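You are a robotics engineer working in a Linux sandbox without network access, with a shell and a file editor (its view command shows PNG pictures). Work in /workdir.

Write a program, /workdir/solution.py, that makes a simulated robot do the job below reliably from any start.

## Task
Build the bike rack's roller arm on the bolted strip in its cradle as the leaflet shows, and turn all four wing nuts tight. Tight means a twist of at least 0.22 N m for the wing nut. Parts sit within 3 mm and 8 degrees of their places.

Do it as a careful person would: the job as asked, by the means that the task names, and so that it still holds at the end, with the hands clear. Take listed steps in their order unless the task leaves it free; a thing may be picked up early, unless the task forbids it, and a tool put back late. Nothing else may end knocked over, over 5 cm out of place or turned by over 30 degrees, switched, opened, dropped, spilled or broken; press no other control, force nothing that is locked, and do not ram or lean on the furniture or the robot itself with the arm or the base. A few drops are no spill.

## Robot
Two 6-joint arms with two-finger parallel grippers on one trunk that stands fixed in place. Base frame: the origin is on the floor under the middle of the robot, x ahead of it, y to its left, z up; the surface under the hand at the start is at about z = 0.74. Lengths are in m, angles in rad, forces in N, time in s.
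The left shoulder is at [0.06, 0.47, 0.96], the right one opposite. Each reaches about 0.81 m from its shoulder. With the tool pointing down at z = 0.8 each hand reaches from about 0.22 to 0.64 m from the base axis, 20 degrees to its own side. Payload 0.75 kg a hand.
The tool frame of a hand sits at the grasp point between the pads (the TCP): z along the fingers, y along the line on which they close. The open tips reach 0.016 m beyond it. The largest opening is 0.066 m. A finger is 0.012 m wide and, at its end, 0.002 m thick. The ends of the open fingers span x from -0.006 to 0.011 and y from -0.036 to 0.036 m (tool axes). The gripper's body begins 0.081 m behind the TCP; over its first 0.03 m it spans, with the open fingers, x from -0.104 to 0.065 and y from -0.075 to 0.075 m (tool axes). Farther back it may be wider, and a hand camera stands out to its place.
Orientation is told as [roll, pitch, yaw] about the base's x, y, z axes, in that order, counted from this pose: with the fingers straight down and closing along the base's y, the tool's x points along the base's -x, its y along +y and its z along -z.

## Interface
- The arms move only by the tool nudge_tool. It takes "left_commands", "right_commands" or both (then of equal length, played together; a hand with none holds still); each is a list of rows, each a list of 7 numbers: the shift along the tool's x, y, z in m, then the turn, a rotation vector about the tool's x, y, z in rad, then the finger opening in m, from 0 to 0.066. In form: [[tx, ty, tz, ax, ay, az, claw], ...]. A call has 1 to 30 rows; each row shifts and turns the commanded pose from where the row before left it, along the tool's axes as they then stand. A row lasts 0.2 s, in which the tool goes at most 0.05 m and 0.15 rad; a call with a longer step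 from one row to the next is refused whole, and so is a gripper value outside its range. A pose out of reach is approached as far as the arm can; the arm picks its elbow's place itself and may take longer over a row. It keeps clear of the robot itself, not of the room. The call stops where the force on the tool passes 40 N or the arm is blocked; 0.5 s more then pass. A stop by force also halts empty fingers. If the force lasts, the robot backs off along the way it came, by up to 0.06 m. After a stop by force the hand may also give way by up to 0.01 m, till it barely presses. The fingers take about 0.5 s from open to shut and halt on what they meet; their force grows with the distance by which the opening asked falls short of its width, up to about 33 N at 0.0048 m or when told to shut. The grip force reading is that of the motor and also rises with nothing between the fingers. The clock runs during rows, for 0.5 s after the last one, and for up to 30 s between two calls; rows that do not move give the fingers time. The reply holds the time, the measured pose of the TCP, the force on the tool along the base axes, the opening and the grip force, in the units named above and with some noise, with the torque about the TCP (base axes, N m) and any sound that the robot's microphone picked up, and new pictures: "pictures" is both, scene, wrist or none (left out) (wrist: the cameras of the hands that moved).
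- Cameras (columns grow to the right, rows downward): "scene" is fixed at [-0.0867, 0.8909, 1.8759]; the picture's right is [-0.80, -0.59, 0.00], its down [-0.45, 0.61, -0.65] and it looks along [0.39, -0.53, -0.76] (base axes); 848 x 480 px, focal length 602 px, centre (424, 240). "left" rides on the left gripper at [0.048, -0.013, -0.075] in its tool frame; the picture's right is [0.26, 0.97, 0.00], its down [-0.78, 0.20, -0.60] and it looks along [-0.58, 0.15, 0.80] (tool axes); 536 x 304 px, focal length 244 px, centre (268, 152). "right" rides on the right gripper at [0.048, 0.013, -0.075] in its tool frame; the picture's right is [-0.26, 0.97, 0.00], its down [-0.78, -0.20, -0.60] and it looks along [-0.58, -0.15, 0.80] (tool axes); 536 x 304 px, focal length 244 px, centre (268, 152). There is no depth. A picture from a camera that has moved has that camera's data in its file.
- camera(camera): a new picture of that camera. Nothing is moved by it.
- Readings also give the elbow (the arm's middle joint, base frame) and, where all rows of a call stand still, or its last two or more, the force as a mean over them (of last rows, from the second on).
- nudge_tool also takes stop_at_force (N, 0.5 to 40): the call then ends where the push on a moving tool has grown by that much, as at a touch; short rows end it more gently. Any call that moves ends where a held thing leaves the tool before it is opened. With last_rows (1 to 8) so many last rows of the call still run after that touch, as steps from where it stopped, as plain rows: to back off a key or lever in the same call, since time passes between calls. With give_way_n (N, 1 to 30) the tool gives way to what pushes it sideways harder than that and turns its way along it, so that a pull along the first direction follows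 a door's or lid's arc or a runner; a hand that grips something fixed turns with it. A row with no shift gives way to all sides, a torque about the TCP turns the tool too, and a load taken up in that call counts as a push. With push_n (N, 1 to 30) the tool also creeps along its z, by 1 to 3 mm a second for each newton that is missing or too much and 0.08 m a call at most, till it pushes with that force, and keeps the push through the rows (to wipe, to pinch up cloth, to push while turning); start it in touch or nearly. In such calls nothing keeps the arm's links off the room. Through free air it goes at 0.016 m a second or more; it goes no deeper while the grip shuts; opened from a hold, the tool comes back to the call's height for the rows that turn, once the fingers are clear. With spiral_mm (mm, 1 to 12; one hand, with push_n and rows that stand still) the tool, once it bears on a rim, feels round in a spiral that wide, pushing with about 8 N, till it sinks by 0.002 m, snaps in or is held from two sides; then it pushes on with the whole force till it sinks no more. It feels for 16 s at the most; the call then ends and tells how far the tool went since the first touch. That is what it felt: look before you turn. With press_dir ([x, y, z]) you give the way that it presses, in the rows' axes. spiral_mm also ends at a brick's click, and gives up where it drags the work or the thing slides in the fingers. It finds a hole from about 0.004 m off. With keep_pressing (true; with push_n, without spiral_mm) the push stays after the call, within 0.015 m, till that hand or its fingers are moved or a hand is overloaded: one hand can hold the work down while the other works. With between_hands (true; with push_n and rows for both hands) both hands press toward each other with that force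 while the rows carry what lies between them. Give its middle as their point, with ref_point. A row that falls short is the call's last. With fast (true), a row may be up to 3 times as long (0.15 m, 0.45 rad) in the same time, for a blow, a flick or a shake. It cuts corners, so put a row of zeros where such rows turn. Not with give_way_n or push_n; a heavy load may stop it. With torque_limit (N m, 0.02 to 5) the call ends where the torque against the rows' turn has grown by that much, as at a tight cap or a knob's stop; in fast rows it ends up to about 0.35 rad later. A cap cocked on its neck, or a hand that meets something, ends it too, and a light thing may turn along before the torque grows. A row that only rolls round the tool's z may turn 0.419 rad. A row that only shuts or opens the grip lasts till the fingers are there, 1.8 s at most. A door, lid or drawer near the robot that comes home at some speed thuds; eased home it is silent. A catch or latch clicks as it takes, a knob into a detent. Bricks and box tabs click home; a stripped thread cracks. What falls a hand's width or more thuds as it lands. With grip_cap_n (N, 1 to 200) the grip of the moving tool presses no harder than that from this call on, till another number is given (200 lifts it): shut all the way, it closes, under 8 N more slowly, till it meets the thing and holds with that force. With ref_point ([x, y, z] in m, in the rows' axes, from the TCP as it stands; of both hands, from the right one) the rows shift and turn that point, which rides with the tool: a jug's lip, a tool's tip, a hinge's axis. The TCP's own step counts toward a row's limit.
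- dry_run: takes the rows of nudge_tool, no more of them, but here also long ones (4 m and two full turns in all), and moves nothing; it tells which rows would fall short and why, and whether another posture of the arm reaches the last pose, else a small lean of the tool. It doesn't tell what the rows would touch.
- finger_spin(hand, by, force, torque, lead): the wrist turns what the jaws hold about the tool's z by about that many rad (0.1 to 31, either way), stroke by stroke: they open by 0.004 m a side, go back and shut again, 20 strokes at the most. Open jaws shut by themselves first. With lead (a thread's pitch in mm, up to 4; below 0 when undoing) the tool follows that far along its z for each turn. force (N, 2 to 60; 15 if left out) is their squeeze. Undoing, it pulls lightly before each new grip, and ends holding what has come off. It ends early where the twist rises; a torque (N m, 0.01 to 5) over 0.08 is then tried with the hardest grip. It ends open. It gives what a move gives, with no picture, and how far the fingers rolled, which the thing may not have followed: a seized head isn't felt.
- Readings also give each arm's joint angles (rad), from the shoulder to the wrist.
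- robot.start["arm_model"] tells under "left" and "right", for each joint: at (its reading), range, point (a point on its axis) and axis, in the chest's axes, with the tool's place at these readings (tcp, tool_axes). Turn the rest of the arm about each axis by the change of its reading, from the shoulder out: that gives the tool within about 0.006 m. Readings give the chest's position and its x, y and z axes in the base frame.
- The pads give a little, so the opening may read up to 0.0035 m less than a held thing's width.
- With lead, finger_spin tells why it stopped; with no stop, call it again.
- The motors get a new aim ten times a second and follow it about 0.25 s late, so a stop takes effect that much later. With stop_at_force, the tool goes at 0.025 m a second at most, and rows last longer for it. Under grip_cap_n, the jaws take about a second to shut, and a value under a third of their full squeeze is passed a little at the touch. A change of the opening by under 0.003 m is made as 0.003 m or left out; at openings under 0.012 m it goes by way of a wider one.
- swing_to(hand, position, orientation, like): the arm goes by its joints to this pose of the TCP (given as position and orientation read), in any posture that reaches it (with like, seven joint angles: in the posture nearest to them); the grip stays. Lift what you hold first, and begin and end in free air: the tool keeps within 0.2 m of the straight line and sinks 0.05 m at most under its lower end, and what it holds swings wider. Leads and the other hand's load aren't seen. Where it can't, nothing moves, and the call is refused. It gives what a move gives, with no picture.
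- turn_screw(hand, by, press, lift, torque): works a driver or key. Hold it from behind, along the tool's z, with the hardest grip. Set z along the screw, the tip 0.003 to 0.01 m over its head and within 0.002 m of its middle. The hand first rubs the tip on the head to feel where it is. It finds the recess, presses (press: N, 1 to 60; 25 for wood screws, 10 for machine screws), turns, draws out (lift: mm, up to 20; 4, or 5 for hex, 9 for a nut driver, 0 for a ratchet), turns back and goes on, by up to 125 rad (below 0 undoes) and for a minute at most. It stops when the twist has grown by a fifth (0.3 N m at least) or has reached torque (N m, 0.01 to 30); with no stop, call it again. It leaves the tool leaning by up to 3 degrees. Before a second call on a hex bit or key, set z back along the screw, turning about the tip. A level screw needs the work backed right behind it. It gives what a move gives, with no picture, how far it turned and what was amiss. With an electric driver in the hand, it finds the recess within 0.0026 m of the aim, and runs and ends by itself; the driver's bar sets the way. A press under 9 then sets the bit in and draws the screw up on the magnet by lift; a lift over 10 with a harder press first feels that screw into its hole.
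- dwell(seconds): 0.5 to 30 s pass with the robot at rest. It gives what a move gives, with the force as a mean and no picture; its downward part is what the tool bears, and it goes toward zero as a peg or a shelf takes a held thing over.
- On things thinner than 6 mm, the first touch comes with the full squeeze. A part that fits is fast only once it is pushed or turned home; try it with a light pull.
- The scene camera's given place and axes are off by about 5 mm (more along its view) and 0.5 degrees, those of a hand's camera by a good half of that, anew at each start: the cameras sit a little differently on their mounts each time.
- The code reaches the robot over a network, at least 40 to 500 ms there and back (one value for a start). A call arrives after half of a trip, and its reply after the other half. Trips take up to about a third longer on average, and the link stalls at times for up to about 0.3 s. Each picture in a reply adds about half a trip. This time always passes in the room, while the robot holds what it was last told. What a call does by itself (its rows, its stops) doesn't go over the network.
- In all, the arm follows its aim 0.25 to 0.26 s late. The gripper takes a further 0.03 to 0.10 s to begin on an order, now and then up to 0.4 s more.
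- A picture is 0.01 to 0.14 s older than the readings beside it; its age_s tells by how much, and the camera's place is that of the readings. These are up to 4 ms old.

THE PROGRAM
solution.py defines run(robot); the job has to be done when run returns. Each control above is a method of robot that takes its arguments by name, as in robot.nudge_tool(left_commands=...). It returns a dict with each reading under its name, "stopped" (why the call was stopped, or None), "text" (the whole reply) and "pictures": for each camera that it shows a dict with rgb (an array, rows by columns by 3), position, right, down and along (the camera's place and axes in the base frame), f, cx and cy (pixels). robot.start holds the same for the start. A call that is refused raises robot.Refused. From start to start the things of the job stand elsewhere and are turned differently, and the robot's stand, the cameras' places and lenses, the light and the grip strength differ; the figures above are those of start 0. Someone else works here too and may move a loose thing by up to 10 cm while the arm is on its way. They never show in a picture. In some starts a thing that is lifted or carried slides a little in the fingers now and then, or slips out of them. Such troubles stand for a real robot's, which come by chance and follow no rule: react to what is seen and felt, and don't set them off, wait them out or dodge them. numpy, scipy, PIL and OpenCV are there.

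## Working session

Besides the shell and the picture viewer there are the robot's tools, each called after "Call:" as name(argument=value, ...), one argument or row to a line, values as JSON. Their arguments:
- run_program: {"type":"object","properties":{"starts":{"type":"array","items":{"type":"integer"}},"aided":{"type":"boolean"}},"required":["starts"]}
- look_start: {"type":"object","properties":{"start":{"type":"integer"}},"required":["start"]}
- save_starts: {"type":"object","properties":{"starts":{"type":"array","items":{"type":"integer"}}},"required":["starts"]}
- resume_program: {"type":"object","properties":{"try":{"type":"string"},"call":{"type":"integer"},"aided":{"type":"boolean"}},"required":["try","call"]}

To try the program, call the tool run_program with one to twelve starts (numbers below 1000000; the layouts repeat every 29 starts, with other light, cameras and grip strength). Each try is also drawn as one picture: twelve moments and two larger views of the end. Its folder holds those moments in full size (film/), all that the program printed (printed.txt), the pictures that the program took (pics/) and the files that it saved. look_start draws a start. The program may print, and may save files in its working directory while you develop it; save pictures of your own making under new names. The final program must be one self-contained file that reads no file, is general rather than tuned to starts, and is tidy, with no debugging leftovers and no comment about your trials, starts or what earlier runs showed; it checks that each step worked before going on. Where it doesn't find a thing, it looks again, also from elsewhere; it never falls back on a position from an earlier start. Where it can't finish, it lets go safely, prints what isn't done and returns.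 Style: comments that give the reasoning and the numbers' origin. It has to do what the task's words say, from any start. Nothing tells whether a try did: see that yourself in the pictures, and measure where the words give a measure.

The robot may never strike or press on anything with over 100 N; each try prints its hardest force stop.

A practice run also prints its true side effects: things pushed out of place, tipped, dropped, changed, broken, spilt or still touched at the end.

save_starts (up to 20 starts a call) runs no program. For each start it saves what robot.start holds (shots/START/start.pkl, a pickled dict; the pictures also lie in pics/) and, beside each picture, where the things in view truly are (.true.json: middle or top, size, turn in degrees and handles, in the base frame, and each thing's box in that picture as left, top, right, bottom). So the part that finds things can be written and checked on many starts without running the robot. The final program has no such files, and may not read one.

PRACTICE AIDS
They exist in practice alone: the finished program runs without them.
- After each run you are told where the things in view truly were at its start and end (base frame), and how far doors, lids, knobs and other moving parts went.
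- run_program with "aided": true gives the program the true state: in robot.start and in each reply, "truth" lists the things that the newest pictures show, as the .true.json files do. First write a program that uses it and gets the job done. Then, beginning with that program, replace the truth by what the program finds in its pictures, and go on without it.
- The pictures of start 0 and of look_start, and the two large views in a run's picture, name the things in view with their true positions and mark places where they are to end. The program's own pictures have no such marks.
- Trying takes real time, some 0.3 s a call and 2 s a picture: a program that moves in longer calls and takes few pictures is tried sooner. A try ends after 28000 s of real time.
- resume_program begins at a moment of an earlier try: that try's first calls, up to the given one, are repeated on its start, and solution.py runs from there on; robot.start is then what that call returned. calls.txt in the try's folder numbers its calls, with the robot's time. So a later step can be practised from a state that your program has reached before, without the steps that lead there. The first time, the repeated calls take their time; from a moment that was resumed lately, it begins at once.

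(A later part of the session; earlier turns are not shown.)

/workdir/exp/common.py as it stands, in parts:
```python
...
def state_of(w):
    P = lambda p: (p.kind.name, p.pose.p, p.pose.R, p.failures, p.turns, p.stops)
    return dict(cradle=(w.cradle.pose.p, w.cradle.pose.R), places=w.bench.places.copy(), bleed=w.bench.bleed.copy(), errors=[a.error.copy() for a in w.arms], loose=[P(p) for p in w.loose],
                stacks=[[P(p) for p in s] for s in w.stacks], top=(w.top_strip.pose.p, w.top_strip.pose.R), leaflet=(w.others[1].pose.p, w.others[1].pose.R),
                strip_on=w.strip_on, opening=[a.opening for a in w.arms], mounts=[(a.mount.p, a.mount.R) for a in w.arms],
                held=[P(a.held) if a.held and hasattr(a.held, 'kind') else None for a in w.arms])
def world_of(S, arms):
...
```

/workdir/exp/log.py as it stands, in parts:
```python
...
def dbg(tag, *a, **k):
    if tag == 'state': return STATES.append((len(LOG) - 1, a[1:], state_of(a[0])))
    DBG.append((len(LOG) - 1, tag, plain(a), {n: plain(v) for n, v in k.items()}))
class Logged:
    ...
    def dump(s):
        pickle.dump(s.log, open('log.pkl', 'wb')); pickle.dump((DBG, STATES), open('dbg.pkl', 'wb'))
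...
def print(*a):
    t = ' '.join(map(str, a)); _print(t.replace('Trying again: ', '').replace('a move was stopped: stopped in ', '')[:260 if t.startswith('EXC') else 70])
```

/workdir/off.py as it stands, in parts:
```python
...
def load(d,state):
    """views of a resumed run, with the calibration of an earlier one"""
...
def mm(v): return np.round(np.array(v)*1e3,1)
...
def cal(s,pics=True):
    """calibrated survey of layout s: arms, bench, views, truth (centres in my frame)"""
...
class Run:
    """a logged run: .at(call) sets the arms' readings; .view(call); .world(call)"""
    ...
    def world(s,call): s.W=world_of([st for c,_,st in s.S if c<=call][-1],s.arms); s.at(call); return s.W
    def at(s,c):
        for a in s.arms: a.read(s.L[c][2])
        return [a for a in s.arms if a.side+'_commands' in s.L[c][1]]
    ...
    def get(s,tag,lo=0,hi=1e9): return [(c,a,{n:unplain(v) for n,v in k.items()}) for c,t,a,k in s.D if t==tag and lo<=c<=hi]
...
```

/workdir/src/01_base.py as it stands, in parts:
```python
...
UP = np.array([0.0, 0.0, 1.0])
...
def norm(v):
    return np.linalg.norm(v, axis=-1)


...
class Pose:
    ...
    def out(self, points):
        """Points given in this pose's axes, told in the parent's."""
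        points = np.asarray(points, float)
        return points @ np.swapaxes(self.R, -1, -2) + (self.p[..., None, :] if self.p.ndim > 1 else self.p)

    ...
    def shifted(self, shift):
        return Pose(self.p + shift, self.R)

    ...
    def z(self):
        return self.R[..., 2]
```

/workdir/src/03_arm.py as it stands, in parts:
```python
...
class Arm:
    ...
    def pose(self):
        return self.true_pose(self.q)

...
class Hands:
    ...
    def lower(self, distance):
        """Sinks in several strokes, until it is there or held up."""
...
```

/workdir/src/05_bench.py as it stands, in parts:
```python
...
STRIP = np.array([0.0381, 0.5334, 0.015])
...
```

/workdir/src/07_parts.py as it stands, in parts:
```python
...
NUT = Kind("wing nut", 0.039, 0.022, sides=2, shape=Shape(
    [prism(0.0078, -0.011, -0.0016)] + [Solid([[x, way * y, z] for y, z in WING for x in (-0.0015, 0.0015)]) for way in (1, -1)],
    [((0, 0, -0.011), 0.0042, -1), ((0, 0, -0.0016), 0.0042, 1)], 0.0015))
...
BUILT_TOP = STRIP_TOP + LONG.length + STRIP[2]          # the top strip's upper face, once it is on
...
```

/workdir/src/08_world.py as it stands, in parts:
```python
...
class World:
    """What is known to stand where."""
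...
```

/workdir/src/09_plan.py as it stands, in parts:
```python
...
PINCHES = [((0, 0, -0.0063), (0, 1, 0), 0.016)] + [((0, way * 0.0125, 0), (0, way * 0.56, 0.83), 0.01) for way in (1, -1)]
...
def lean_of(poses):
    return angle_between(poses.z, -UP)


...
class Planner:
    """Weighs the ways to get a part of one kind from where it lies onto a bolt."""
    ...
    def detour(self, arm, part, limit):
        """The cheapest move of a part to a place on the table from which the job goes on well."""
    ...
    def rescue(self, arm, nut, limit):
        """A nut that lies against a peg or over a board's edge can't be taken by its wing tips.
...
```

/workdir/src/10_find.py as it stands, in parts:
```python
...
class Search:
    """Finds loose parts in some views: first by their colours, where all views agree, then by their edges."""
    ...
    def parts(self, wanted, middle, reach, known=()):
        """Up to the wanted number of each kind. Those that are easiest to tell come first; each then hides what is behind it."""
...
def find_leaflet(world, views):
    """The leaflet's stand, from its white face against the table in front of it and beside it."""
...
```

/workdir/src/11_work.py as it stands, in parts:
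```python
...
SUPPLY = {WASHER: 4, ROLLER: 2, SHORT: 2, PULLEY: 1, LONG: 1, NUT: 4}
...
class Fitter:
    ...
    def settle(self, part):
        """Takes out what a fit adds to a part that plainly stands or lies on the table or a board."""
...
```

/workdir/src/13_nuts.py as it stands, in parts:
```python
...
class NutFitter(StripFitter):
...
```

```bash
cd /workdir && cat t58.py; cat t40.py; python3 t58.py 026_start7 026_start8 026_start10 026_start11; ls runs/026_start11 | head -20
```

```text
from off import *
import sys
for d in sorted(sum([glob.glob('runs/%s*'%a) for a in sys.argv[1:]],[])):
    name=d.split('/')[1]; D,S=pickle.load(open(d+'/dbg.pkl','rb')); cur=None; print(name)
    def flush():
        if cur: print('  '+cur)
    for c,t,a,k in D:
        k={n:unplain(v) for n,v in k.items()}
        if t=='move':
            flush(); cur=None
            if a[0]=='wing nut':
                p=k['at']; cur='%d b%d %s c%.1f t%.0f r%.0f z%.0f lean%.0f>%s'%(c,a[1],a[2][0],k['cost'],np.degrees(np.arccos(p.z[2])),np.degrees(np.arcsin(abs(p.R[2,1]))),(p.p[2]-.74)*1e3,np.degrees(lean_of(k['tool'])),'t%.0f'%np.degrees(np.arccos(k['stop'].z[2])) if k['stop'] else 'B')
        elif cur and t=='at grasp': cur+=' off%.0f'%(1e3*norm(k['off']))
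        elif cur and t=='closed': cur+=' w%.0f/%.0f'%(k['width']*1e3,k['expected']*1e3)
        elif cur and t=='pressed': cur+=' d%.1f'%(k['depth']*1e3)
        elif cur and t=='seat': cur+=' s%.2f'%k['share']
        elif cur and t=='trouble': cur+=' !'+a[0][4:22]
    flush()
from off import *
import sys
R=Run(sys.argv[1]); lo,hi,i=map(int,sys.argv[2:5]); W=R.world(lo); b=W.bolt(i).p
for c in range(lo,hi+1):
    r=R.L[c][2]
    if r.get('pictures'):
        T=[t for t in r['truth'] if t['name']=='wing nut' and norm((t['centre']-b)[:2])<.03]; S=[t for t in r['truth'] if t['name'] in('arm cradle','bolted strip')]
        n=R.get('nut',c,c)
        print(c,'TRUE',[(t['centre'],t['yaw'],t['tilt']) for t in T],[(t['centre'][:2],t['yaw'],t['tilt']) for t in S],[mm(k['height']) for _,_,k in n][:1])
    elif len(sys.argv)>5:
        for a in R.at(c): print(c,mm(a.pose.p-b),'lean %.0f'%np.degrees(lean_of(a.pose)),'spin %.2f'%a.q[5],'F',a.force,'T',a.motor_torques()[3:].round(2),'w',mm(a.width),a.squeeze,r['stopped'] and 'stop' or '')
026_start10
  516 b0 r c3.1 t49 r49 z23 lean0>t8
  520 b0 l c3.1 t90 r15 z17 lean10>t90 off1 w10/16
  545 b0 r c3.2 t90 r17 z16 lean0>t90 off4 w12/16
  570 b0 l c3.2 t90 r17 z7 lean10>t100 off2 w10/16
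  594 b0 r c3.2 t131 r12 z14 lean0>t131 off1 w10/16
  616 b0 l c3.7 t90 r14 z8 lean9>t26 off2 w38/39
  640 b0 l c0.0 t0 r0 z11 lean0>B off2 w38/39 d6.5 s0.60
  800 b3 r c4.6 t90 r17 z7 lean10>t90 off1 w11/16
  822 b3 l c4.7 t90 r21 z7 lean0>t90 off2 w12/16
  845 b3 r c4.7 t90 r18 z8 lean10>t90 off2 w10/16
  868 b3 r c4.9 t90 r10 z8 lean23>t14 off1 w38/39
  893 b3 r c0.1 t0 r0 z11 lean8>B off2 w38/39 d7.3 s0.55
  1099 b1 l c6.1 t90 r17 z8 lean10>t26 off1 w38/39
  1125 b1 l c0.3 t0 r0 z11 lean30>B off1 w38/39 d6.2 s0.58
  1303 b2 l c6.1 t90 r23 z7 lean0>t90 off2 w12/16
  1327 b2 l c7.6 t90 r21 z7 lean0>t90 off1 w11/16
  1350 b2 l c9.2 t90 r19 z7 lean0>t90 off3 w12/16
  1373 b2 l c10.7 t90 r19 z7 lean0>t90 off3 w12/16
  1396 b2 l c12.2 t90 r20 z7 lean0>t90 off1 w11/16
  1418 b2 l c13.7 t90 r19 z7 lean0>t90 off1 w12/16
  1442 b2 l c15.2 t90 r20 z7 lean0>t90 off3 w12/16
  1466 b2 l c16.7 t90 r17 z7 lean0>t90 off1 w12/16
  1490 b2 l c18.2 t90 r19 z7 lean0>t90 off2 w12/16
  1515 b2 l c19.7 t90 r20 z7 lean0>t90 off1 w12/16
  1537 b2 l c21.2 t90 r20 z7 lean0>t90 off1 w12/16
  1561 b2 l c22.7 t90 r19 z7 lean0>t90 off3 w11/16
  1582 b2 l c24.2 t90 r19 z7 lean0>t90 off3 w11/16
  1607 b2 l c25.7 t90 r19 z7 lean0>t90 off1 !ve was stopped: st
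  1619 b2 l c26.7 t90 r19 z7 lean0>t90 off1 w11/16
  1642 b2 l c28.2 t90 r19 z7 lean0>t90 off0 w11/16
  1665 b2 l c29.7 t90 r19 z7 lean0>t90 off1 w11/16
  1688 b2 l c31.1 t90 r19 z7 lean10>t90 off1 w10/16
  1712 b2 l c32.7 t90 r22 z7 lean0>t90 off3 w13/16
  1736 b2 l c34.2 t90 r21 z7 lean0>t90 off2 w12/16
026_start11
  469 b0 r c2.4 t119 r0 z15 lean36>t26 off1 w38/39
  497 b0 l c0.0 t0 r0 z11 lean0>B off3 w38/39 d5.4 d6.5 s0.57
  666 b3 l c3.1 t90 r3 z17 lean0>t90 off2 w10/16
  702 b3 l c2.8 t120 r2 z6 lean37>t26 off2 w38/39
  727 b3 r c0.0 t0 r0 z11 lean0>B off1 w38/39 d7.2 s0.58
  909 b1 l c3.2 t90 r17 z16 lean10>t90 off1 w11/16
  943 b1 l c3.1 t142 r8 z9 lean0>t142
  954 b1 r c3.3 t90 r19 z7 lean14>t100 off1 w11/16
  981 b1 r c4.6 t99 r21 z7 lean0>t99
  984 b1 r c4.2 t117 r2 z6 lean42>t26 off1 w38/39
  1012 b1 r c0.2 t0 r0 z11 lean15>B off1 w38/39 d7.7 s0.60
  1332 b2 r c3.1 t47 r46 z14 lean10>t17
026_start7
  455 b0 l c2.5 t90 r1 z17 lean1>t34 off1 w37/39 !wing nut has slipp
  482 b0 r c3.1 t90 r1 z17 lean0>t90 off1 w10/16
  508 b0 l c3.4 t90 r17 z7 lean10>t90 off1 w12/16
  534 b0 r c4.2 t90 r16 z7 lean22>t110 off2 w10/16
  557 b0 l c4.4 t17 r2 z13 lean31>t6 off1 w2/10 !fingers closed to 
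  571 b0 r c4.5 t90 r16 z7 lean10>t26 off2 w37/39
  597 b0 l c0.0 t0 r0 z11 lean0>B off1 w38/39 d6.3 s0.58
  756 b3 r c4.6 t90 r18 z8 lean10>t90 off1 w10/16
  780 b3 l c4.7 t101 r18 z7 lean0>t101 off1 w10/16
  802 b3 l c5.0 t98 r16 z12 lean38>t14
  808 b3 l c5.4 t116 r1 z6 lean41>t26 off3 w38/39
  835 b3 r c0.1 t0 r0 z11 lean0>B off2 w38/39 d5.6 s0.56
  1048 b1 l c5.6 t23 r9 z13 lean31>t6
  1058 b1 l c4.9 t52 r48 z14 lean40>t9 off4 w10/10
  1086 b1 l c4.8 t90 r19 z8 lean14>t100 off1 w10/16
  1109 b1 l c6.1 t97 r15 z8 lean0>t97 off1 w10/16
  1133 b1 l c6.1 t90 r23 z8 lean0>t90 off1 w10/16
  1156 b1 l c7.2 t90 r16 z8 lean10>t26 off3 w2/39 !fingers closed to 
  1172 b1 l c7.3 t90 r16 z8 lean10>t26 off3 w37/39 !wing nut has slipp
  1201 b1 l c0.7 t0 r0 z11 lean15>B off1 w38/39 d5.8 s0.58
  1355 b2 l c8.1 t90 r16 z8 lean10>t26
  1449 b2 r c3.2 t122 r2 z6 lean14>t132 off4 w10/16
  1477 b2 r c4.7 t90 r18 z8 lean10>t100 off1 w10/16
  1499 b2 r c6.1 t90 r22 z8 lean0>t90 off1 w10/16
  1520 b2 r c7.6 t90 r18 z8 lean10>t90 off0 w10/16
  1542 b2 r c1.2 t90 r13 z8 lean53>B off2 w38/39 d6.8 s0.59 !wing nut is not to s0.25 s0.31
  1707 b2 l c3.2 t50 r50 z14 lean14>t23
026_start8
  699 b0 l c1.1 t90 r1 z17 lean53>B
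  705 b0 l c1.7 t90 r1 z17 lean23>t14 off1 w37/39 !wing nut has slipp
  729 b0 r c2.0 t82 r22 z18 lean19>t26 off1 w37/39
  754 b0 l c0.0 t0 r0 z11 lean0>B off2 w38/39 d4.5 d5.6 s0.55
  900 b3 l c2.6 t90 r16 z17 lean10>t26 off2 w38/39
  927 b3 r c0.1 t0 r0 z11 lean0>B off1 w38/39 d5.3 s0.60
  1101 b1 l c3.2 t90 r20 z7 lean0>t90 off1 w11/16
  1128 b1 r c3.6 t90 r15 z7 lean14>t100
  1139 b1 l c4.6 t90 r19 z7 lean10>t90 off2 w10/16
  1163 b1 r c2.2 t37 r36 z13 lean37>B
  1167 b1 l c2.4 t0 r0 z11 lean38>B off1 w36/39 !wing nut has slipp s0.29 !wing nut is not to s0.23 s0.27
  1290 b1 r c3.1 t117 r0 z6 lean10>t117 off1 w10/16
  1323 b1 r c2.8 t112 r2 z7 lean22>t34
  1336 b1 r c3.2 t144 r0 z8 lean20>t140
  1340 b1 r c3.3 t118 r0 z6 lean20>t116 off1 w10/16
  1361 b1 r c3.8 t112 r1 z7 lean30>t26 off2 w38/39
  1386 b1 r c0.2 t0 r0 z11 lean15>B off1 w38/39 d8.4 s0.61
  1693 b2 r c3.1 t52 r49 z14 lean10>t28
calls.txt
dbg.pkl
film
film.png
log.pkl
pics
printed.txt
solution.py
```

```bash
cd /workdir && cat > t60.py <<'E'
# t60 RUN name : truth of the things of a kind whenever it changes
from off import *
import sys
R=Run(sys.argv[1]); name=sys.argv[2]; lo=int(sys.argv[3]) if len(sys.argv)>3 else 0; hi=int(sys.argv[4]) if len(sys.argv)>4 else 1e9
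seen=[]
for c,(n,kw,r) in enumerate(R.L):
    if c>hi: break
    for t in r.get('truth') or []:
        if t['name']==name:
            p=np.array(t['centre'])
            if all(norm(p-q)>0.004 for q in seen):
                seen.append(p)
                if c>=lo and (p[2]<0.765 or len(sys.argv)>5): print(c,np.round(p,3),t['yaw'],t['tilt'])
E
python3 t60.py 026_start11 "wing nut"; python3 d.py 026_start11 move 460; tail -5 runs/026_start11/printed.txt
```

```text
0 [0.367 0.266 0.757] -168.0 90
0 [0.401 0.332 0.757] 157.0 90
0 [ 0.364 -0.48   0.748] 18.0 90
0 [ 0.392 -0.531  0.756] 114.0 117
492 [0.356 0.078 0.757] -176.0 27
493 [0.357 0.078 0.753] -176.0 27
494 [0.358 0.07  0.751] -176.0 0
508 [0.357 0.07  0.758] -176.0 1
687 [0.36  0.181 0.764] 179.0 90
688 [0.356 0.18  0.755] 179.0 90
690 [0.357 0.178 0.748] 179.0 90
691 [0.357 0.185 0.748] 178.0 90
693 [0.353 0.21  0.747] -168.0 117
714 [0.355 0.209 0.758] -168.0 112
721 [ 0.358 -0.068  0.761] -8.0 19
722 [ 0.36  -0.069  0.757] -8.0 19
723 [ 0.361 -0.068  0.753] -8.0 19
724 [ 0.362 -0.064  0.751] -7.0 0
737 [ 0.361 -0.064  0.76 ] -7.0 1
949 [-1.045  0.852  0.012] -113.0 88
950 [-1.031  0.818  0.011] 43.0 0
968 [ 0.367 -0.479  0.761] 21.0 82
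975 [ 0.358 -0.169  0.759] 0.0 92
976 [ 0.359 -0.171  0.755] 1.0 92
978 [ 0.361 -0.176  0.747] -5.0 108
999 [ 0.363 -0.176  0.757] -5.0 115
1006 [ 0.408 -0.32   0.761] 36.0 23
1008 [ 0.41  -0.319  0.753] 36.0 23
1009 [ 0.407 -0.314  0.751] 36.0 0
1022 [ 0.407 -0.313  0.761] 36.0 1
469 move wing nut 0 right cost=2.36 at=[0.383 -0.535 0.755]t119 stop=[0.358 0.076 0.753]t26 tool=[0.394 -0.530 0.763]t144
497 move wing nut 0 left cost=0.00 at=[0.357 0.066 0.751]t0 stop=None tool=[0.356 0.069 0.762]t180
666 move wing nut 3 left cost=3.10 at=[0.366 0.263 0.757]t90 stop=[0.359 0.176 0.748]t90 tool=[0.371 0.257 0.767]t180
702 move wing nut 3 left cost=2.79 at=[0.353 0.208 0.746]t120 stop=[0.356 -0.074 0.753]t26 tool=[0.351 0.220 0.755]t143
727 move wing nut 3 right cost=0.00 at=[0.359 -0.070 0.751]t0 stop=None tool=[0.360 -0.065 0.762]t180
909 move wing nut 1 left cost=3.15 at=[0.402 0.328 0.756]t90 stop=[0.359 0.176 0.748]t90 tool=[0.403 0.320 0.765]t170
943 move wing nut 1 left cost=3.10 at=[0.307 0.292 0.749]t142 stop=[0.359 0.176 0.751]t142 tool=[0.304 0.289 0.764]t180
954 move wing nut 1 right cost=3.32 at=[0.355 -0.484 0.747]t90 stop=[0.355 -0.174 0.752]t100 tool=[0.355 -0.475 0.759]t166
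981 move wing nut 1 right cost=4.61 at=[0.355 -0.183 0.747]t99 stop=[0.404 -0.274 0.750]t99 tool=[0.352 -0.177 0.758]t180
984 move wing nut 1 right cost=4.20 at=[0.357 -0.181 0.746]t117 stop=[0.403 -0.324 0.753]t26 tool=[0.356 -0.194 0.754]t138
1012 move wing nut 1 right cost=0.18 at=[0.400 -0.318 0.751]t0 stop=None tool=[0.400 -0.319 0.763]t165
1332 move wing nut 2 right cost=3.12 at=[0.280 -0.543 0.754]t47 stop=[0.404 -0.274 0.753]t17 tool=[0.288 -0.551 0.758]t170
Giving up: no wing nut could be brought onto bolt 3. Not done: wing nu
```

```bash
cd /workdir && python3 t60.py 026_start8 "wing nut"; python3 d.py 026_start8 move,trouble 690
```

```text
0 [0.364 0.269 0.757] -2.0 90
0 [0.389 0.363 0.757] 51.0 90
0 [ 0.353 -0.535  0.747] -76.0 117
0 [ 0.519 -0.512  0.756] -96.0 90
719 [0.388 0.407 0.748] 168.0 90
748 [0.361 0.03  0.762] 170.0 27
749 [0.358 0.031 0.758] 170.0 27
750 [0.358 0.031 0.753] 170.0 27
751 [0.357 0.024 0.751] 168.0 0
764 [0.358 0.025 0.758] 169.0 1
914 [0.369 0.267 0.759] -1.0 90
920 [ 0.362 -0.07   0.762] -4.0 25
921 [ 0.362 -0.069  0.758] -4.0 26
923 [ 0.363 -0.069  0.753] -4.0 26
924 [ 0.363 -0.063  0.751] -6.0 0
938 [ 0.363 -0.063  0.764] -5.0 0
1114 [0.392 0.406 0.748] 165.0 89
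1115 [0.391 0.406 0.759] 165.0 89
1121 [0.364 0.18  0.762] 177.0 88
1122 [0.362 0.18  0.755] 177.0 88
1123 [0.361 0.179 0.75 ] 176.0 88
1150 [0.363 0.176 0.748] 175.0 89
1156 [0.364 0.079 0.757] 178.0 89
1158 [0.364 0.08  0.752] 177.0 89
1159 [0.364 0.081 0.748] 177.0 89
1160 [0.364 0.086 0.748] 177.0 90
1162 [0.373 0.093 0.751] -129.0 0
1178 [0.374 0.092 0.761] -131.0 2
1190 [ 0.433 -0.084  0.747] 21.0 117
1302 [ 0.351 -0.537  0.761] -75.0 90
1311 [ 0.353 -0.17   0.762] 1.0 91
1312 [ 0.353 -0.176  0.762] 1.0 91
1331 [ 0.468 -1.26   0.02 ] -48.0 57
1350 [ 0.435 -0.084  0.758] 19.0 88
1355 [ 0.363 -0.171  0.76 ] -2.0 89
1356 [ 0.364 -0.17   0.756] -2.0 89
1357 [ 0.364 -0.17   0.752] -2.0 89
1358 [ 0.36  -0.173  0.747] 4.0 114
1373 [ 0.362 -0.174  0.756] 5.0 116
1380 [ 0.409 -0.322  0.761] 3.0 27
1381 [ 0.411 -0.322  0.757] 3.0 27
1382 [ 0.41  -0.322  0.753] 3.0 27
1383 [ 0.409 -0.314  0.751] 3.0 0
1398 [ 0.41  -0.314  0.762] 3.0 1
699 move wing nut 0 left cost=1.10 at=[0.363 0.272 0.757]t90 stop=None tool=[0.362 0.263 0.767]t127
705 move wing nut 0 left cost=1.72 at=[0.387 0.366 0.757]t90 stop=[0.362 0.033 0.753]t14 tool=[0.394 0.361 0.765]t157
719 trouble the wing nut has slipped out of the left hand
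729 move wing nut 0 right cost=1.97 at=[0.523 -0.507 0.758]t82 stop=[0.362 0.033 0.753]t26 tool=[0.517 -0.508 0.765]t161
754 move wing nut 0 left cost=0.00 at=[0.359 0.025 0.751]t0 stop=None tool=[0.360 0.028 0.762]t180
900 move wing nut 3 left cost=2.64 at=[0.366 0.272 0.757]t90 stop=[0.362 -0.067 0.753]t26 tool=[0.366 0.263 0.768]t170
927 move wing nut 3 right cost=0.10 at=[0.363 -0.061 0.751]t0 stop=None tool=[0.363 -0.064 0.762]t180
1101 move wing nut 1 left cost=3.15 at=[0.386 0.413 0.747]t90 stop=[0.361 0.183 0.748]t90 tool=[0.389 0.406 0.757]t180
1128 move wing nut 1 right cost=3.63 at=[0.644 -0.301 0.747]t90 stop=[0.363 -0.167 0.751]t100 tool=[0.647 -0.310 0.760]t166
1139 move wing nut 1 left cost=4.65 at=[0.362 0.183 0.747]t90 stop=[0.362 0.083 0.748]t90 tool=[0.362 0.176 0.757]t170
1163 move wing nut 1 right cost=2.20 at=[0.371 0.095 0.753]t37 stop=None tool=[0.364 0.087 0.771]t143
1167 move wing nut 1 left cost=2.45 at=[0.373 0.095 0.751]t0 stop=None tool=[0.370 0.097 0.761]t142
1190 trouble the wing nut has slipped out of the left hand
1203 trouble the wing nut is not to be seen on its bolt
1290 move wing nut 1 right cost=3.15 at=[0.356 -0.531 0.746]t117 stop=[0.363 -0.167 0.749]t117 tool=[0.363 -0.533 0.760]t170
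1323 move wing nut 1 right cost=2.76 at=[0.306 -0.306 0.747]t112 stop=[0.414 -0.316 0.753]t34 tool=[0.318 -0.306 0.756]t158
1336 move wing nut 1 right cost=3.20 at=[0.433 -0.078 0.748]t144 stop=[0.363 -0.167 0.754]t140 tool=[0.426 -0.077 0.761]t160
1340 move wing nut 1 right cost=3.30 at=[0.436 -0.082 0.746]t118 stop=[0.363 -0.167 0.751]t116 tool=[0.435 -0.077 0.760]t160
1361 move wing nut 1 right cost=3.84 at=[0.363 -0.172 0.747]t112 stop=[0.414 -0.316 0.753]t26 tool=[0.365 -0.183 0.755]t150
1386 move wing nut 1 right cost=0.18 at=[0.413 -0.310 0.751]t0 stop=None tool=[0.414 -0.317 0.761]t165
1693 move wing nut 2 right cost=3.12 at=[0.288 -0.515 0.754]t52 stop=[0.413 -0.266 0.753]t28 tool=[0.297 -0.522 0.759]t170
```

```bash
cd /workdir && cat > t61.py <<'E'
# t61 RUN lo hi name : arm trace with the truth of the nearest such thing in the tool's axes
from off import *
import sys
R=Run(sys.argv[1]); lo,hi=map(int,sys.argv[2:4]); name=sys.argv[4] if len(sys.argv)>4 else 'wing nut'; W=R.world(lo)
for c in range(lo,hi+1):
    n,kw,r=R.L[c]
    for a in R.at(c):
        T=sorted([t for t in r.get('truth') or [] if t['name']==name],key=lambda t:norm(t['centre']-a.pose.p))[:1]
        rows=kw[a.side+'_commands']
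        print(c,a.side[0],mm(a.pose.p).astype(int),'ln%.0f'%np.degrees(lean_of(a.pose)),'F',a.force.round(0).astype(int),'w%.1f/%.0f'%(a.width*1e3,rows[-1][6]*1e3),'g%.0f'%a.squeeze,'n%d'%len(rows),'P' if r.get('pictures') else '',[(mm(t['centre']).astype(int).tolist(),int(t['yaw']),t['tilt']) for t in T],r['stopped'] and r['stopped'][:30] or '',r.get('sound') or r.get('sounds') or '')
E
python3 t61.py 026_start11 912 934; python3 t61.py 026_start8 1308 1316; python3 -c "
import pickle
L=pickle.load(open('/workdir/runs/026_start11/log.pkl','rb'))
print(L[927][2].keys())
for c in range(920,935): print(c,[l for l in L[c][2]['text'].split('\n') if 'sound' in l.lower() or 'hear' in l.lower() or 'thud' in l.lower()])"
```

```text
912 l [408 319 807] ln11 F [-7  4  2] w65.8/66 g0 n10  [([399, 330, 757], 157, 90)]  
913 l [409 318 806] ln11 F [-6  3  2] w65.8/66 g0 n1 P [([399, 330, 757], 157, 90)]  
914 l [409 318 806] ln11 F [-8  3  1] w27.7/28 g0 n1  [([399, 330, 757], 157, 90)]  
915 l [407 317 784] ln9 F [ 3 -1  3] w27.7/28 g0 n4  [([399, 330, 757], 157, 90)]  
916 l [403 319 773] ln9 F [3 0 3] w27.7/28 g0 n2  [([399, 330, 757], 157, 90)]  
917 l [401 318 768] ln9 F [3 0 4] w27.7/28 g0 n1  [([399, 330, 757], 157, 90)]  
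918 l [400 318 765] ln10 F [-8  4  5] w27.9/28 g0 n1  [([399, 330, 757], 157, 90)]  
919 l [401 318 765] ln9 F [-4  1 12] w27.7/28 g0 n1  [([399, 330, 757], 157, 90)]  
920 l [401 318 765] ln9 F [-2  1  4] w27.7/28 g0 n1  [([399, 330, 757], 157, 90)]  
921 l [403 317 766] ln9 F [-2  1  0] w10.8/0 g27 n1  [([400, 329, 757], 158, 86)]  
922 l [403 317 776] ln9 F [ 3 -2 -7] w10.8/0 g28 n3  [([400, 329, 768], 159, 86)]  
923 l [400 318 805] ln9 F [-1  0  0] w10.1/0 g27 n2  [([398, 330, 796], 157, 89)]  
924 l [400 318 936] ln8 F [ 0  0 -5] w9.9/0 g27 n6  [([399, 330, 927], 157, 89)]  
925 l [364 171 934] ln1 F [-7  6  0] w9.9/0 g27 n5  [([362, 181, 925], -178, 88)]  
926 l [368 166 792] ln1 F [ 2 -2  2] w9.9/0 g28 n6  [([366, 176, 783], -178, 89)]  
927 l [367 166 792] ln1 F [ 1 -2  2] w9.9/0 g27 n1 P [([366, 176, 783], -178, 89)]  
928 l [361 170 773] ln0 F [ 1 -1  3] w9.9/0 g27 n3  [([359, 179, 764], -178, 89)]  
929 l [361 170 765] ln0 F [-1  3  3] w9.9/0 g27 n1  [([359, 179, 756], -179, 89)]  
930 l [360 170 761] ln0 F [-4  5  4] w9.9/0 g27 n1  [([358, 180, 752], -178, 89)]  
931 l [361 170 757] ln0 F [-5  5  8] w9.9/0 g27 n3  [([358, 180, 748], -178, 89)]  
932 l [361 170 757] ln0 F [0 0 0] w24.0/24 g0 n1  [([358, 186, 748], -178, 89)]  
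933 l [359 170 799] ln1 F [ 0  0 -5] w24.0/24 g0 n4  [([357, 187, 790], -178, 89)]  
934 l [359 170 799] ln1 F [0 0 1] w66.0/66 g0 n1  [([356, 208, 791], -178, 89)]  
1308 r [ 361 -163  783] ln0 F [ 7  6 -5] w9.9/0 g33 n2  [([355, -172, 775], 1, 91)]  
1309 r [ 359 -161  780] ln0 F [ 0 -1  4] w9.9/0 g32 n1  [([353, -170, 772], 1, 91)]  
1310 r [ 358 -162  775] ln0 F [-4 -4  3] w9.9/0 g33 n1  [([352, -171, 767], 1, 91)]  
1311 r [ 359 -161  770] ln0 F [-3 -2  3] w9.9/0 g33 n3  [([353, -170, 762], 1, 91)]  
1312 r [ 359 -160  770] ln0 F [-2 -2  2] w23.8/24 g0 n1  [([353, -176, 762], 1, 91)]  
1313 r [ 357 -161  816] ln0 F [-1  1 -6] w23.8/24 g0 n4  [([351, -178, 808], 1, 91)]  
1314 r [ 358 -161  818] ln1 F [-1  0 -5] w66.0/66 g0 n1  [([352, -198, 810], 2, 91)]  
1315 r [ 358 -161  818] ln1 F [-1  0 -5] w66.0/66 g0 n1 P [([352, -198, 810], 2, 91)]  
1316 r [ 264 -158  918] ln1 F [ 5  7 -1] w66.0/66 g0 n4  [([259, -195, 910], 2, 91)]  
dict_keys(['stopped', 'text', 'time_s', 'left_position', 'left_orientation', 'left_force', 'left_mean force', 'left_wrist_torque', 'left_width', 'left_grasp_force', 'left_joint angles', 'left_elbow', 'right_position', 'right_orientation', 'right_force', 'right_mean force', 'right_wrist_torque', 'right_width', 'right_grasp_force', 'right_joint angles', 'right_elbow', "left joints allow a turn about the tool's z of", 'chest position', 'chest axes', 'truth', 'pictures'])
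920 []
921 []
922 []
923 []
924 []
925 []
926 []
927 []
928 []
929 []
930 []
931 []
932 []
933 []
934 []
```

```bash
cd /workdir && cat par.sh; ls cache | head -70 | tr '\n' ' '; sed -n 1,60p src/05_bench.py
```

```text
#!/bin/bash
# par.sh script starts... : two processes
export OMP_NUM_THREADS=1 OPENBLAS_NUM_THREADS=1; s=$1; shift; a=(); b=(); i=0
for x in "$@"; do if ((i++%2)); then b+=($x); else a+=($x); fi; done
python3 $s ${a[@]} > /tmp/a.txt 2>&1 & python3 $s ${b[@]} > /tmp/b.txt 2>&1; wait; cat /tmp/a.txt /tmp/b.txt
0.pkl 1.pkl 10.pkl 11.pkl 12.pkl 13.pkl 14.pkl 15.pkl 16.pkl 17.pkl 18.pkl 19.pkl 2.pkl 20.pkl 21.pkl 22.pkl 23.pkl 24.pkl 25.pkl 26.pkl 27.pkl 28.pkl 3.pkl 4.pkl 5.pkl 6.pkl 7.pkl 8.pkl 9.pkl boltres0.pkl boltres1.pkl bolts.pkl found0.pkl found1.pkl found10.pkl found11.pkl found12.pkl found13.pkl found14.pkl found15.pkl found16.pkl found17.pkl found18.pkl found19.pkl found2.pkl found20.pkl found21.pkl found22.pkl found23.pkl found24.pkl found25.pkl found26.pkl found27.pkl found28.pkl found3.pkl found4.pkl found5.pkl found6.pkl found7.pkl found8.pkl found9.pkl plan_all.txt ref0.pkl ref1.pkl ref10.pkl ref11.pkl ref12.pkl ref13.pkl ref14.pkl ref15.pkl 

# ---------------------------------------------------------------- the bench and the calibration

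# Sizes as measured in pictures. Heights count from a table at 0.74; its true height goes into the
# calibration. Each fixture has its own axes, y along the strips.
TABLE, BOARD_TOP, STRIP_TOP, BOLT_TOP = 0.74, 0.749, 0.783, 0.88
STRIP = np.array([0.0381, 0.5334, 0.015])
BOLT_Y = np.array([0.2415, 0.0, -0.07, -0.2415])
CRADLE, SPARE, LEFT_BOARD, RIGHT_BOARD = range(4)          # SPARE: the top strip on its rest
PEGS = np.array([[x, y, 0.763] for x in (-0.105, -0.035, 0.035, 0.105) for y in (-0.033, 0.033)])


def block(fixture, kind, x, y, size_x, size_y, foot, top):
    return fixture, kind, np.array([x, y, (foot + top) / 2]), np.array([size_x, size_y, top - foot]) / 2


BLOCKS = ([block(CRADLE, "strip", 0, 0, *STRIP[:2], 0.768, STRIP_TOP),
           block(CRADLE, "plate", 0, 0, 0.075, 0.58, TABLE, 0.76),
           block(SPARE, "strip", 0, 0, *STRIP[:2], 0.761, 0.776),
           block(SPARE, "stop", 0, 0, 0.05, 0.3, TABLE, 0.746),
           block(LEFT_BOARD, "plate", 0, 0, 0.28, 0.125, TABLE, BOARD_TOP),
           block(RIGHT_BOARD, "plate", 0, 0, 0.28, 0.125, TABLE, BOARD_TOP)]
          + [block(CRADLE, "stop", 0, y, 0.05, 0.016, 0.76, 0.78) for y in (-0.276, 0.276)]
          + [block(CRADLE, "stop", x, y, 0.014, 0.05, 0.76, 0.78) for x in (-0.027, 0.027) for y in (-0.165, 0.165)]
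          + [block(SPARE, "stop", 0, y, 0.044, 0.02, 0.746, 0.761) for y in (-0.135, 0.135)]
          + [block(CRADLE, "bolt", 0, y, 0.008, 0.008, STRIP_TOP, BOLT_TOP) for y in BOLT_Y])
PLAY_SIZE = np.array([0.002, 0.002, 0.002, 0.0006, 0.0006, 0.0008])


def rim(half, spacing):
    """Points round a box's top, with the level normal that points outward."""
    points, normals = [], []
    for k in (0, 1):
        count = max(2, int(2 * half[1 - k] / spacing))
        for side in (-1, 1):
            normal = side * np.eye(3)[k]
            along = ((np.arange(count) + 0.5) / count * 2 - 1)[:, None] * np.eye(3)[1 - k]
            points.append((normal + along + UP) * half)
            normals.append(np.tile(normal, (count, 1)))
    return np.vstack(points), np.vstack(normals)


def find_edges(view, image, points, normals, alongs, reach, fingers=False):
    """Seeks, within `reach` pixels across each model edge, where the image falls fastest on the way out.
    Gives the pixels found, the picture's normals there, and the steps relative to the bright side (0: not seen)."""
    uv = view.project(points)
    tangent = unit(view.project(points + 1e-4 * alongs) - uv)
    across = tangent[:, ::-1] * [1, -1]
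    across *= np.sign(dot(view.project(points + 1e-4 * normals) - uv, across))[:, None]
    offsets = np.arange(-reach - 1, reach + 1.01, 0.5)
    line = uv[:, None] + across[:, None] * offsets[:, None]
    profile = sum(sample(image, line + k * tangent[:, None]) for k in (-1, 0, 1))
    fall = (profile[:, :-4] - profile[:, 4:]) / (np.abs(profile).max(1, keepdims=True) + 3)
    best = fall.argmax(1)
    inner = np.clip(best, 1, fall.shape[1] - 2)
    a, b, c = (fall[np.arange(len(fall)), inner + k] for k in (-1, 0, 1))
    offset = offsets[inner + 2] + 0.25 * np.clip((a - c) / (a - 2 * b + c - 1e-9), -1, 1)
    seen = (best == inner) & (fingers | (sample(view.free, line).min(1) > 0.99))
    return uv + across * offset[:, None], across, b * seen
```

```bash
cd /workdir && cat > t62.py <<'E'
# cache a world per layout (after search) and list the nuts' ways
from off import *
import sys,os
def world_for(s,pics=False):
    c='cache/world%d.pkl'%s
    arms,B,V,T=cal(s,pics or not os.path.exists(c))
    if not os.path.exists(c):
        W=World(arms,B); W.others.append(find_leaflet(W,V)); F=NutFitter(W)
        W.loose=[F.settle(p) for p in Search(W,V).parts(SUPPLY,W.cradle.pose.p,(0.3,0.63))]
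        pickle.dump(state_of(W),open(c,'wb'))
    return world_of(pickle.load(open(c,'rb')),arms),V,T
if __name__=='__main__':
  for s in map(int,sys.argv[1:]):
    W,V,T=world_for(s); W.loose=[p for p in W.loose if p.kind is NUT]; W.strip_on=True; W.top_strip.pose=W.bolted.pose.shifted((BUILT_TOP-STRIP[2]/2)*UP)
    P=Planner(W,NUT,1); out=[]
    allp=list(PINCHES)
    for n in W.loose:
        t=min([t for t in T if t['name']=='wing nut'],key=lambda t:norm(t['centre']-n.pose.p))
        d=min(P.detour(a,n,9).cost for a in W.arms)
        PINCHES[:]=allp[1:]; w=min(P.rescue(a,n,9).cost for a in W.arms); PINCHES[:]=allp
        out.append('t%d/%d r%.0f z%.0f e%.0f D%.1f W%.1f'%(t['tilt'],np.degrees(np.arccos(n.pose.z[2])),np.degrees(np.arcsin(abs(n.pose.R[2,1]))),(n.pose.p[2]-.74)*1e3,1e3*norm(t['centre']-n.pose.p),d,w))
    print(s,' | '.join(out),flush=True)
E
time ./par.sh t62.py $(seq 0 28)
```

```text
Still running in the background as job /tmp/bash_jobs.1000/a2f443c8fa06 (pid 7340).
```

```bash
cd /workdir && python3 d.py 026_start9 move,recognise,"at grasp",closed,trouble | cut -c1-210 | sed -n 5,50p; python3 t60.py 026_start9 "nylon washer"
```

```text
97 move washer 3 right cost=0.00 at=[0.451 -0.347 0.760]t0 stop=None tool=[0.454 -0.347 0.770]t180
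101 recognise washer scores=0.85 shares=0.85 now=[1.0 4.2 -0.1][-0 -2 1]
106 at grasp off=[-0.9 -0.1 0.7] tool=[0.455 -0.343 0.770]t180
107 closed width=[0.0] expected=[24.0]
109 trouble the fingers closed to 0.0360 m on a washer
110 move washer 3 right cost=0.00 at=[0.452 -0.281 0.760]t0 stop=None tool=[0.451 -0.278 0.771]t180
113 recognise washer scores=0.58 shares=0.78 now=[0.7 -5.7 -0.3][-0 -0 1]
113 move washer 3 right cost=0.10 at=[0.453 -0.287 0.760]t0 stop=None tool=[0.452 -0.284 0.770]t180
116 recognise washer scores=0.62 0.53 shares=0.82 0.76 now=[-1.1 1.2 -0.1][1 -1 -1] [-0.4 3.9 -7.5][5 -3 -0]
121 at grasp off=[0.7 1.1 1.4] tool=[0.451 -0.283 0.770]t180
122 closed width=[0.0] expected=[24.0]
124 trouble the fingers closed to 0.0360 m on a washer
125 move washer 3 right cost=1.00 at=[0.452 -0.343 0.760]t0 stop=None tool=[0.454 -0.341 0.770]t180
128 recognise washer scores=0.86 shares=0.86 now=[-2.6 -4.4 -0.2][1 -1 -0]
128 move washer 3 right cost=1.10 at=[0.451 -0.286 0.760]t0 stop=None tool=[0.451 -0.283 0.770]t180
131 recognise washer scores=0.63 0.59 shares=0.83 0.82 now=[-0.2 0.2 -0.1][1 -1 -0] [0.6 2.6 -6.7][6 -4 1]
136 at grasp off=[0.3 1.0 1.5] tool=[0.451 -0.282 0.770]t180
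137 closed width=[0.0] expected=[24.0]
139 trouble the fingers closed to 0.0360 m on a washer
140 move washer 3 right cost=1.10 at=[0.450 -0.347 0.759]t0 stop=None tool=[0.449 -0.344 0.770]t180
143 recognise washer scores=0.61 shares=0.81 now=[1.7 -4.8 -0.3][1 -1 0]
143 move washer 3 right cost=1.20 at=[0.451 -0.352 0.759]t0 stop=None tool=[0.452 -0.349 0.770]t180
146 recognise washer scores=0.81 shares=0.81 now=[-1.4 2.6 -0.1][0 -1 0]
151 at grasp off=[-0.3 0.7 0.4] tool=[0.451 -0.347 0.770]t180
152 closed width=[0.0] expected=[24.0]
154 trouble the fingers closed to 0.0360 m on a washer
155 move washer 3 right cost=2.10 at=[0.451 -0.285 0.759]t0 stop=None tool=[0.453 -0.287 0.770]t180
158 recognise washer scores=0.18 0.15 shares=0.23 0.24 now=[1.8 2.6 -0.0][-0 -0 -0] [1.7 2.0 -5.8][2 -5 -2]
166 move washer 3 right cost=0.00 at=[0.452 -0.281 0.758]t0 stop=None tool=[0.450 -0.279 0.769]t180
169 recognise washer scores=0.64 0.56 shares=0.84 0.79 now=[2.3 -6.7 -0.2][1 0 0] [2.4 -7.0 0.6][-2 -2 -3]
169 move washer 3 right cost=0.10 at=[0.455 -0.287 0.758]t0 stop=None tool=[0.453 -0.285 0.768]t180
172 recognise washer scores=0.61 0.53 shares=0.81 0.76 now=[0.0 -0.3 -0.1][1 0 0] [0.1 -0.6 1.0][-2 -3 -5]
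177 at grasp off=[1.6 1.3 0.2] tool=[0.453 -0.286 0.768]t180
178 closed width=[0.0] expected=[24.0]
180 trouble the fingers closed to 0.0360 m on a washer
181 move washer 3 right cost=1.10 at=[0.455 -0.288 0.758]t0 stop=None tool=[0.453 -0.286 0.768]t180
184 recognise washer scores=0.61 shares=0.81 now=[-0.2 0.6 -0.0][1 -0 -0]
189 at grasp off=[0.6 1.1 0.9] tool=[0.452 -0.285 0.768]t180
190 closed width=[0.0] expected=[24.0]
192 trouble the fingers closed to 0.0360 m on a washer
193 move washer 3 right cost=2.10 at=[0.454 -0.287 0.758]t0 stop=None tool=[0.452 -0.285 0.768]t180
196 recognise washer scores=0.56 shares=0.76 now=[-4.9 -4.2 -0.1][0 -0 0]
196 move washer 3 right cost=2.20 at=[0.449 -0.291 0.758]t0 stop=None tool=[0.450 -0.288 0.768]t180
199 recognise washer scores=0.60 0.57 shares=0.80 0.80 now=[-2.8 3.4 0.0][1 -1 -0] [-2.7 3.8 -0.8][4 1 -2]
204 at grasp off=[-0.1 0.1 0.6] tool=[0.447 -0.285 0.768]t180
205 closed width=[0.0] expected=[24.0]
0 [0.476 0.441 0.759] -89.0 0
0 [0.475 0.507 0.759] -89.0 0
0 [ 0.46  -0.277  0.759] -90.0 0
0 [ 0.46  -0.343  0.759] -90.0 0
190 [ 0.456 -0.281  0.759] -89.0 0
190 [ 0.456 -0.347  0.759] -90.0 0
206 [ 0.474 -0.285  0.759] -90.0 0
206 [ 0.472 -0.35   0.759] -91.0 0
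232 [ 0.483 -0.274  0.759] -91.0 0
232 [ 0.48  -0.34   0.759] -91.0 0
268 [ 0.482 -0.27   0.76 ] -81.0 0
280 [ 0.356 -0.169  0.762] 98.0 1
281 [ 0.355 -0.169  0.757] 97.0 1
282 [ 0.355 -0.17   0.752] 97.0 1
283 [ 0.355 -0.169  0.742] 97.0 0
```

```bash
cd /workdir && sort -n /tmp/bash_jobs.1000/a2f443c8fa06/stdout; python3 t61.py 026_start9 99 108 "nylon washer"; python3 - <<'E'
import pickle,glob
for d in sorted(glob.glob('/workdir/runs/02[456]*')):
    L=pickle.load(open(d+'/log.pkl','rb')); D,S=pickle.load(open(d+'/dbg.pkl','rb'))
    print(d[-11:],[(c,[round(x,3) for x in k['tool'][1][2:]]) for c,t,a,k in D if t=='at grasp'][:0], S[0][2]['errors'][1].round(3)[10:13], S[0][2]['places'][:,:].round(3).tolist()[3])
E
```

```text
0 t90/90 r1 z17 e0 D1.9 W3.6 | t90/84 r3 z17 e1 D1.7 W3.6 | t90/90 r18 z8 e1 D9.0 W3.9 | t90/90 r17 z7 e1 D3.7 W3.9
1 t90/90 r1 z17 e1 D3.1 W3.7 | t117/117 r1 z6 e1 D2.4 W4.2 | t0/0 r0 z20 e1 D1.3 W3.6 | t140/142 r0 z7 e3 D9.0 W4.5
2 t90/90 r1 z17 e0 D1.7 W3.6 | t76/75 r3 z10 e0 D2.2 W4.2 | t90/97 r1 z16 e1 D1.8 W3.7 | t117/119 r2 z6 e1 D9.0 W4.7
3 t90/90 r3 z17 e2 D9.0 W3.6 | t90/90 r1 z17 e1 D1.9 W3.6 | t90/90 r16 z8 e1 D9.0 W4.0 | t90/90 r20 z8 e1 D9.0 W4.5
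4 t90/90 r1 z17 e0 D1.7 W3.6 | t0/0 r0 z20 e0 D1.2 W3.6 | t81/82 r1 z9 e1 D2.4 W4.2 | t90/90 r18 z8 e0 D9.0 W4.2
5 t90/90 r2 z17 e0 D1.8 W9.0 | t90/90 r1 z17 e0 D1.8 W3.6 | t90/90 r0 z17 e1 D2.3 W3.6 | t90/90 r3 z17 e0 D2.2 W3.8
6 t90/90 r1 z17 e0 D1.8 W3.7 | t90/90 r1 z17 e1 D2.0 W3.6 | t90/90 r0 z17 e1 D1.8 W3.6 | t90/90 r17 z7 e1 D9.0 W4.1
7 t90/90 r0 z17 e1 D9.0 W3.7 | t90/90 r19 z7 e1 D9.0 W4.3 | t90/90 r2 z17 e1 D2.5 W3.9 | t89/90 r12 z12 e5 D9.0 W3.6
8 t90/90 r1 z17 e1 D1.8 W3.6 | t90/90 r2 z17 e1 D1.8 W3.7 | t90/90 r22 z17 e1 D2.2 W4.0 | t117/117 r1 z6 e1 D9.0 W4.2
9 t90/90 r20 z7 e1 D9.0 W4.1 | t0/0 r0 z20 e1 D1.3 W3.6 | t90/90 r12 z8 e1 D2.6 W3.7 | t87/83 r20 z9 e5 D2.7 W3.6
10 t90/90 r17 z7 e1 D9.0 W3.9 | t90/90 r17 z16 e2 D4.0 W3.6 | t90/90 r14 z17 e1 D3.6 W3.7 | t135/111 r7 z16 e3 D9.0 W4.0
11 t90/90 r1 z17 e1 D9.0 W3.6 | t90/90 r20 z7 e1 D9.0 W4.1 | t117/116 r2 z15 e2 D2.5 W4.1 | t90/90 r14 z16 e1 D4.2 W3.7
12 t90/90 r2 z17 e1 D2.3 W3.8 | t90/90 r3 z8 e0 D1.8 W4.0 | t90/90 r17 z8 e2 D9.0 W4.0 | t89/90 r19 z8 e0 D9.0 W4.3
13 t90/90 r0 z17 e1 D9.0 W3.7 | t90/90 r1 z8 e1 D1.7 W3.7 | t90/90 r19 z7 e2 D9.0 W4.8 | t85/79 r19 z18 e12 D9.0 W3.6
14 t90/90 r18 z8 e0 D9.0 W4.0 | t90/90 r2 z17 e1 D1.8 W3.6 | t0/0 r0 z11 e1 D1.3 W3.6 | t90/90 r17 z16 e2 D3.6 W3.6
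15 t90/90 r2 z17 e1 D1.8 W3.6 | t90/90 r1 z17 e1 D1.8 W3.6 | t90/90 r2 z17 e1 D9.0 W3.8 | t90/90 r4 z17 e0 D1.8 W3.6
16 t0/0 r0 z20 e1 D1.2 W3.6 | t90/90 r14 z7 e2 D3.5 W3.7 | t87/82 r17 z8 e1 D2.5 W3.9 | t90/90 r17 z7 e1 D9.0 W4.3
17 t90/90 r19 z7 e1 D9.0 W4.2 | t90/90 r3 z17 e1 D9.0 W3.6 | t87/90 r21 z7 e1 D9.0 W4.0 | t90/90 r5 z8 e1 D1.8 W3.8
18 t90/90 r1 z17 e0 D1.7 W3.6 | t90/98 r1 z16 e1 D3.2 W3.7 | t91/90 r17 z7 e1 D9.0 W4.0 | t90/90 r23 z8 e215 D9.0 W4.0
19 t90/90 r0 z17 e0 D2.0 W3.6 | t90/90 r1 z17 e1 D1.7 W3.6 | t90/90 r19 z7 e1 D9.0 W4.1 | t90/90 r1 z17 e1 D1.7 W3.6
20 t90/90 r0 z8 e0 D9.0 W4.1 | t90/95 r2 z17 e1 D1.8 W3.6 | t90/90 r3 z17 e0 D2.0 W3.6 | t90/90 r0 z17 e1 D1.9 W3.6
21 t90/90 r13 z17 e1 D2.2 W3.6 | t90/90 r18 z17 e1 D3.5 W3.9 | t90/90 r19 z8 e1 D9.0 W3.9 | t90/90 r1 z17 e0 D1.9 W9.0
22 t90/90 r17 z16 e1 D3.5 W3.6 | t90/90 r18 z8 e1 D9.0 W4.0 | t90/114 r7 z6 e273 D9.0 W4.0 | t90/75 r5 z10 e292 D1.9 W3.6
23 t90/90 r3 z17 e1 D9.0 W3.6 | t90/90 r0 z17 e1 D1.8 W3.6 | t90/90 r0 z17 e1 D9.0 W3.7 | t90/90 r1 z17 e0 D2.6 W3.6
24 t90/90 r18 z7 e1 D9.0 W4.0 | t78/81 r5 z9 e1 D2.0 W4.5 | t89/90 r18 z8 e1 D9.0 W4.0 | t90/90 r0 z17 e1 D1.9 W3.6
25 t90/90 r0 z17 e0 D2.0 W3.6 | t91/90 r17 z7 e1 D9.0 W4.0 | t78/79 r5 z10 e1 D2.2 W4.2 | t140/143 r1 z9 e2 D9.0 W4.3
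26 t90/90 r0 z17 e0 D2.5 W3.6 | t90/90 r18 z17 e1 D4.3 W3.6 | t117/121 r0 z6 e2 D4.3 W4.1 | t89/119 r15 z9 e2 D9.0 W4.3
27 t90/90 r1 z17 e1 D4.1 W3.6 | t90/90 r1 z17 e1 D9.0 W3.6 | t90/97 r0 z16 e1 D1.8 W4.1 | t90/90 r1 z17 e1 D2.7 W3.7
28 t90/90 r0 z17 e1 D1.8 W3.6 | t90/90 r0 z17 e1 D1.8 W3.6 | t90/90 r1 z17 e1 D1.8 W3.6 | t130/132 r1 z6 e2 D9.0 W4.7
99 r [ 249 -455 1050] ln1 F [ 0 -1  1] w66.0/66 g0 n1  [([460, -343, 759], -90, 0)]  
100 r [ 453 -348  815] ln1 F [-5 -1  2] w66.0/66 g0 n10  [([460, -343, 759], -90, 0)]  
101 r [ 453 -348  815] ln1 F [-6 -2  3] w66.0/66 g0 n1 P [([460, -343, 759], -90, 0)]  
102 r [ 454 -348  815] ln1 F [-6 -2  2] w36.0/36 g0 n1  [([460, -343, 759], -90, 0)]  
103 r [ 457 -341  789] ln1 F [0 0 3] w36.0/36 g0 n4  [([460, -343, 759], -90, 0)]  
104 r [ 455 -341  778] ln0 F [0 0 3] w36.0/36 g0 n2  [([460, -343, 759], -90, 0)]  
105 r [ 456 -342  773] ln0 F [1 0 3] w36.0/36 g0 n1  [([460, -343, 759], -90, 0)]  
106 r [ 456 -342  769] ln0 F [2 1 3] w36.0/36 g0 n1  [([460, -343, 759], -90, 0)]  
107 r [ 455 -342  768] ln0 F [-1  0  3] w0.0/0 g24 n1  [([460, -343, 759], -90, 0)]  
108 r [ 455 -342  768] ln0 F [-1  0  3] w36.0/36 g0 n1  [([460, -343, 759], -90, 0)]  
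/024_start2 [] [-0.    -0.001 -0.   ] [0.445, -0.31, 0.041]
/024_start3 [] [-0.     0.001  0.   ] [0.496, -0.36, 0.003]
/024_start4 [] [-0.     0.002 -0.001] [0.501, -0.25, -0.032]
/025_start2 [] [-0.    -0.001 -0.   ] [0.445, -0.31, 0.042]
/025_start3 [] [-0.     0.001  0.   ] [0.496, -0.36, 0.003]
/025_start4 [] [-0.    -0.    -0.002] [0.501, -0.253, -0.032]
/025_start6 [] [ 0.    -0.002 -0.   ] [0.422, -0.421, -0.123]
026_start10 [] [ 0.    -0.001 -0.   ] [0.497, -0.356, -0.078]
026_start11 [] [ 0.    -0.001 -0.002] [0.506, -0.475, 0.097]
/026_start3 [] [-0.     0.001  0.   ] [0.496, -0.359, 0.003]
/026_start4 [] [-0.     0.001 -0.003] [0.5, -0.25, -0.031]
/026_start6 [] [ 0.    -0.002 -0.   ] [0.422, -0.421, -0.123]
/026_start7 [] [0.    0.001 0.   ] [0.471, -0.326, -0.0]
/026_start8 [] [ 0.    -0.    -0.002] [0.501, -0.456, -0.008]
/026_start9 [] [-0.    -0.003 -0.015] [0.487, -0.314, -0.004]
```

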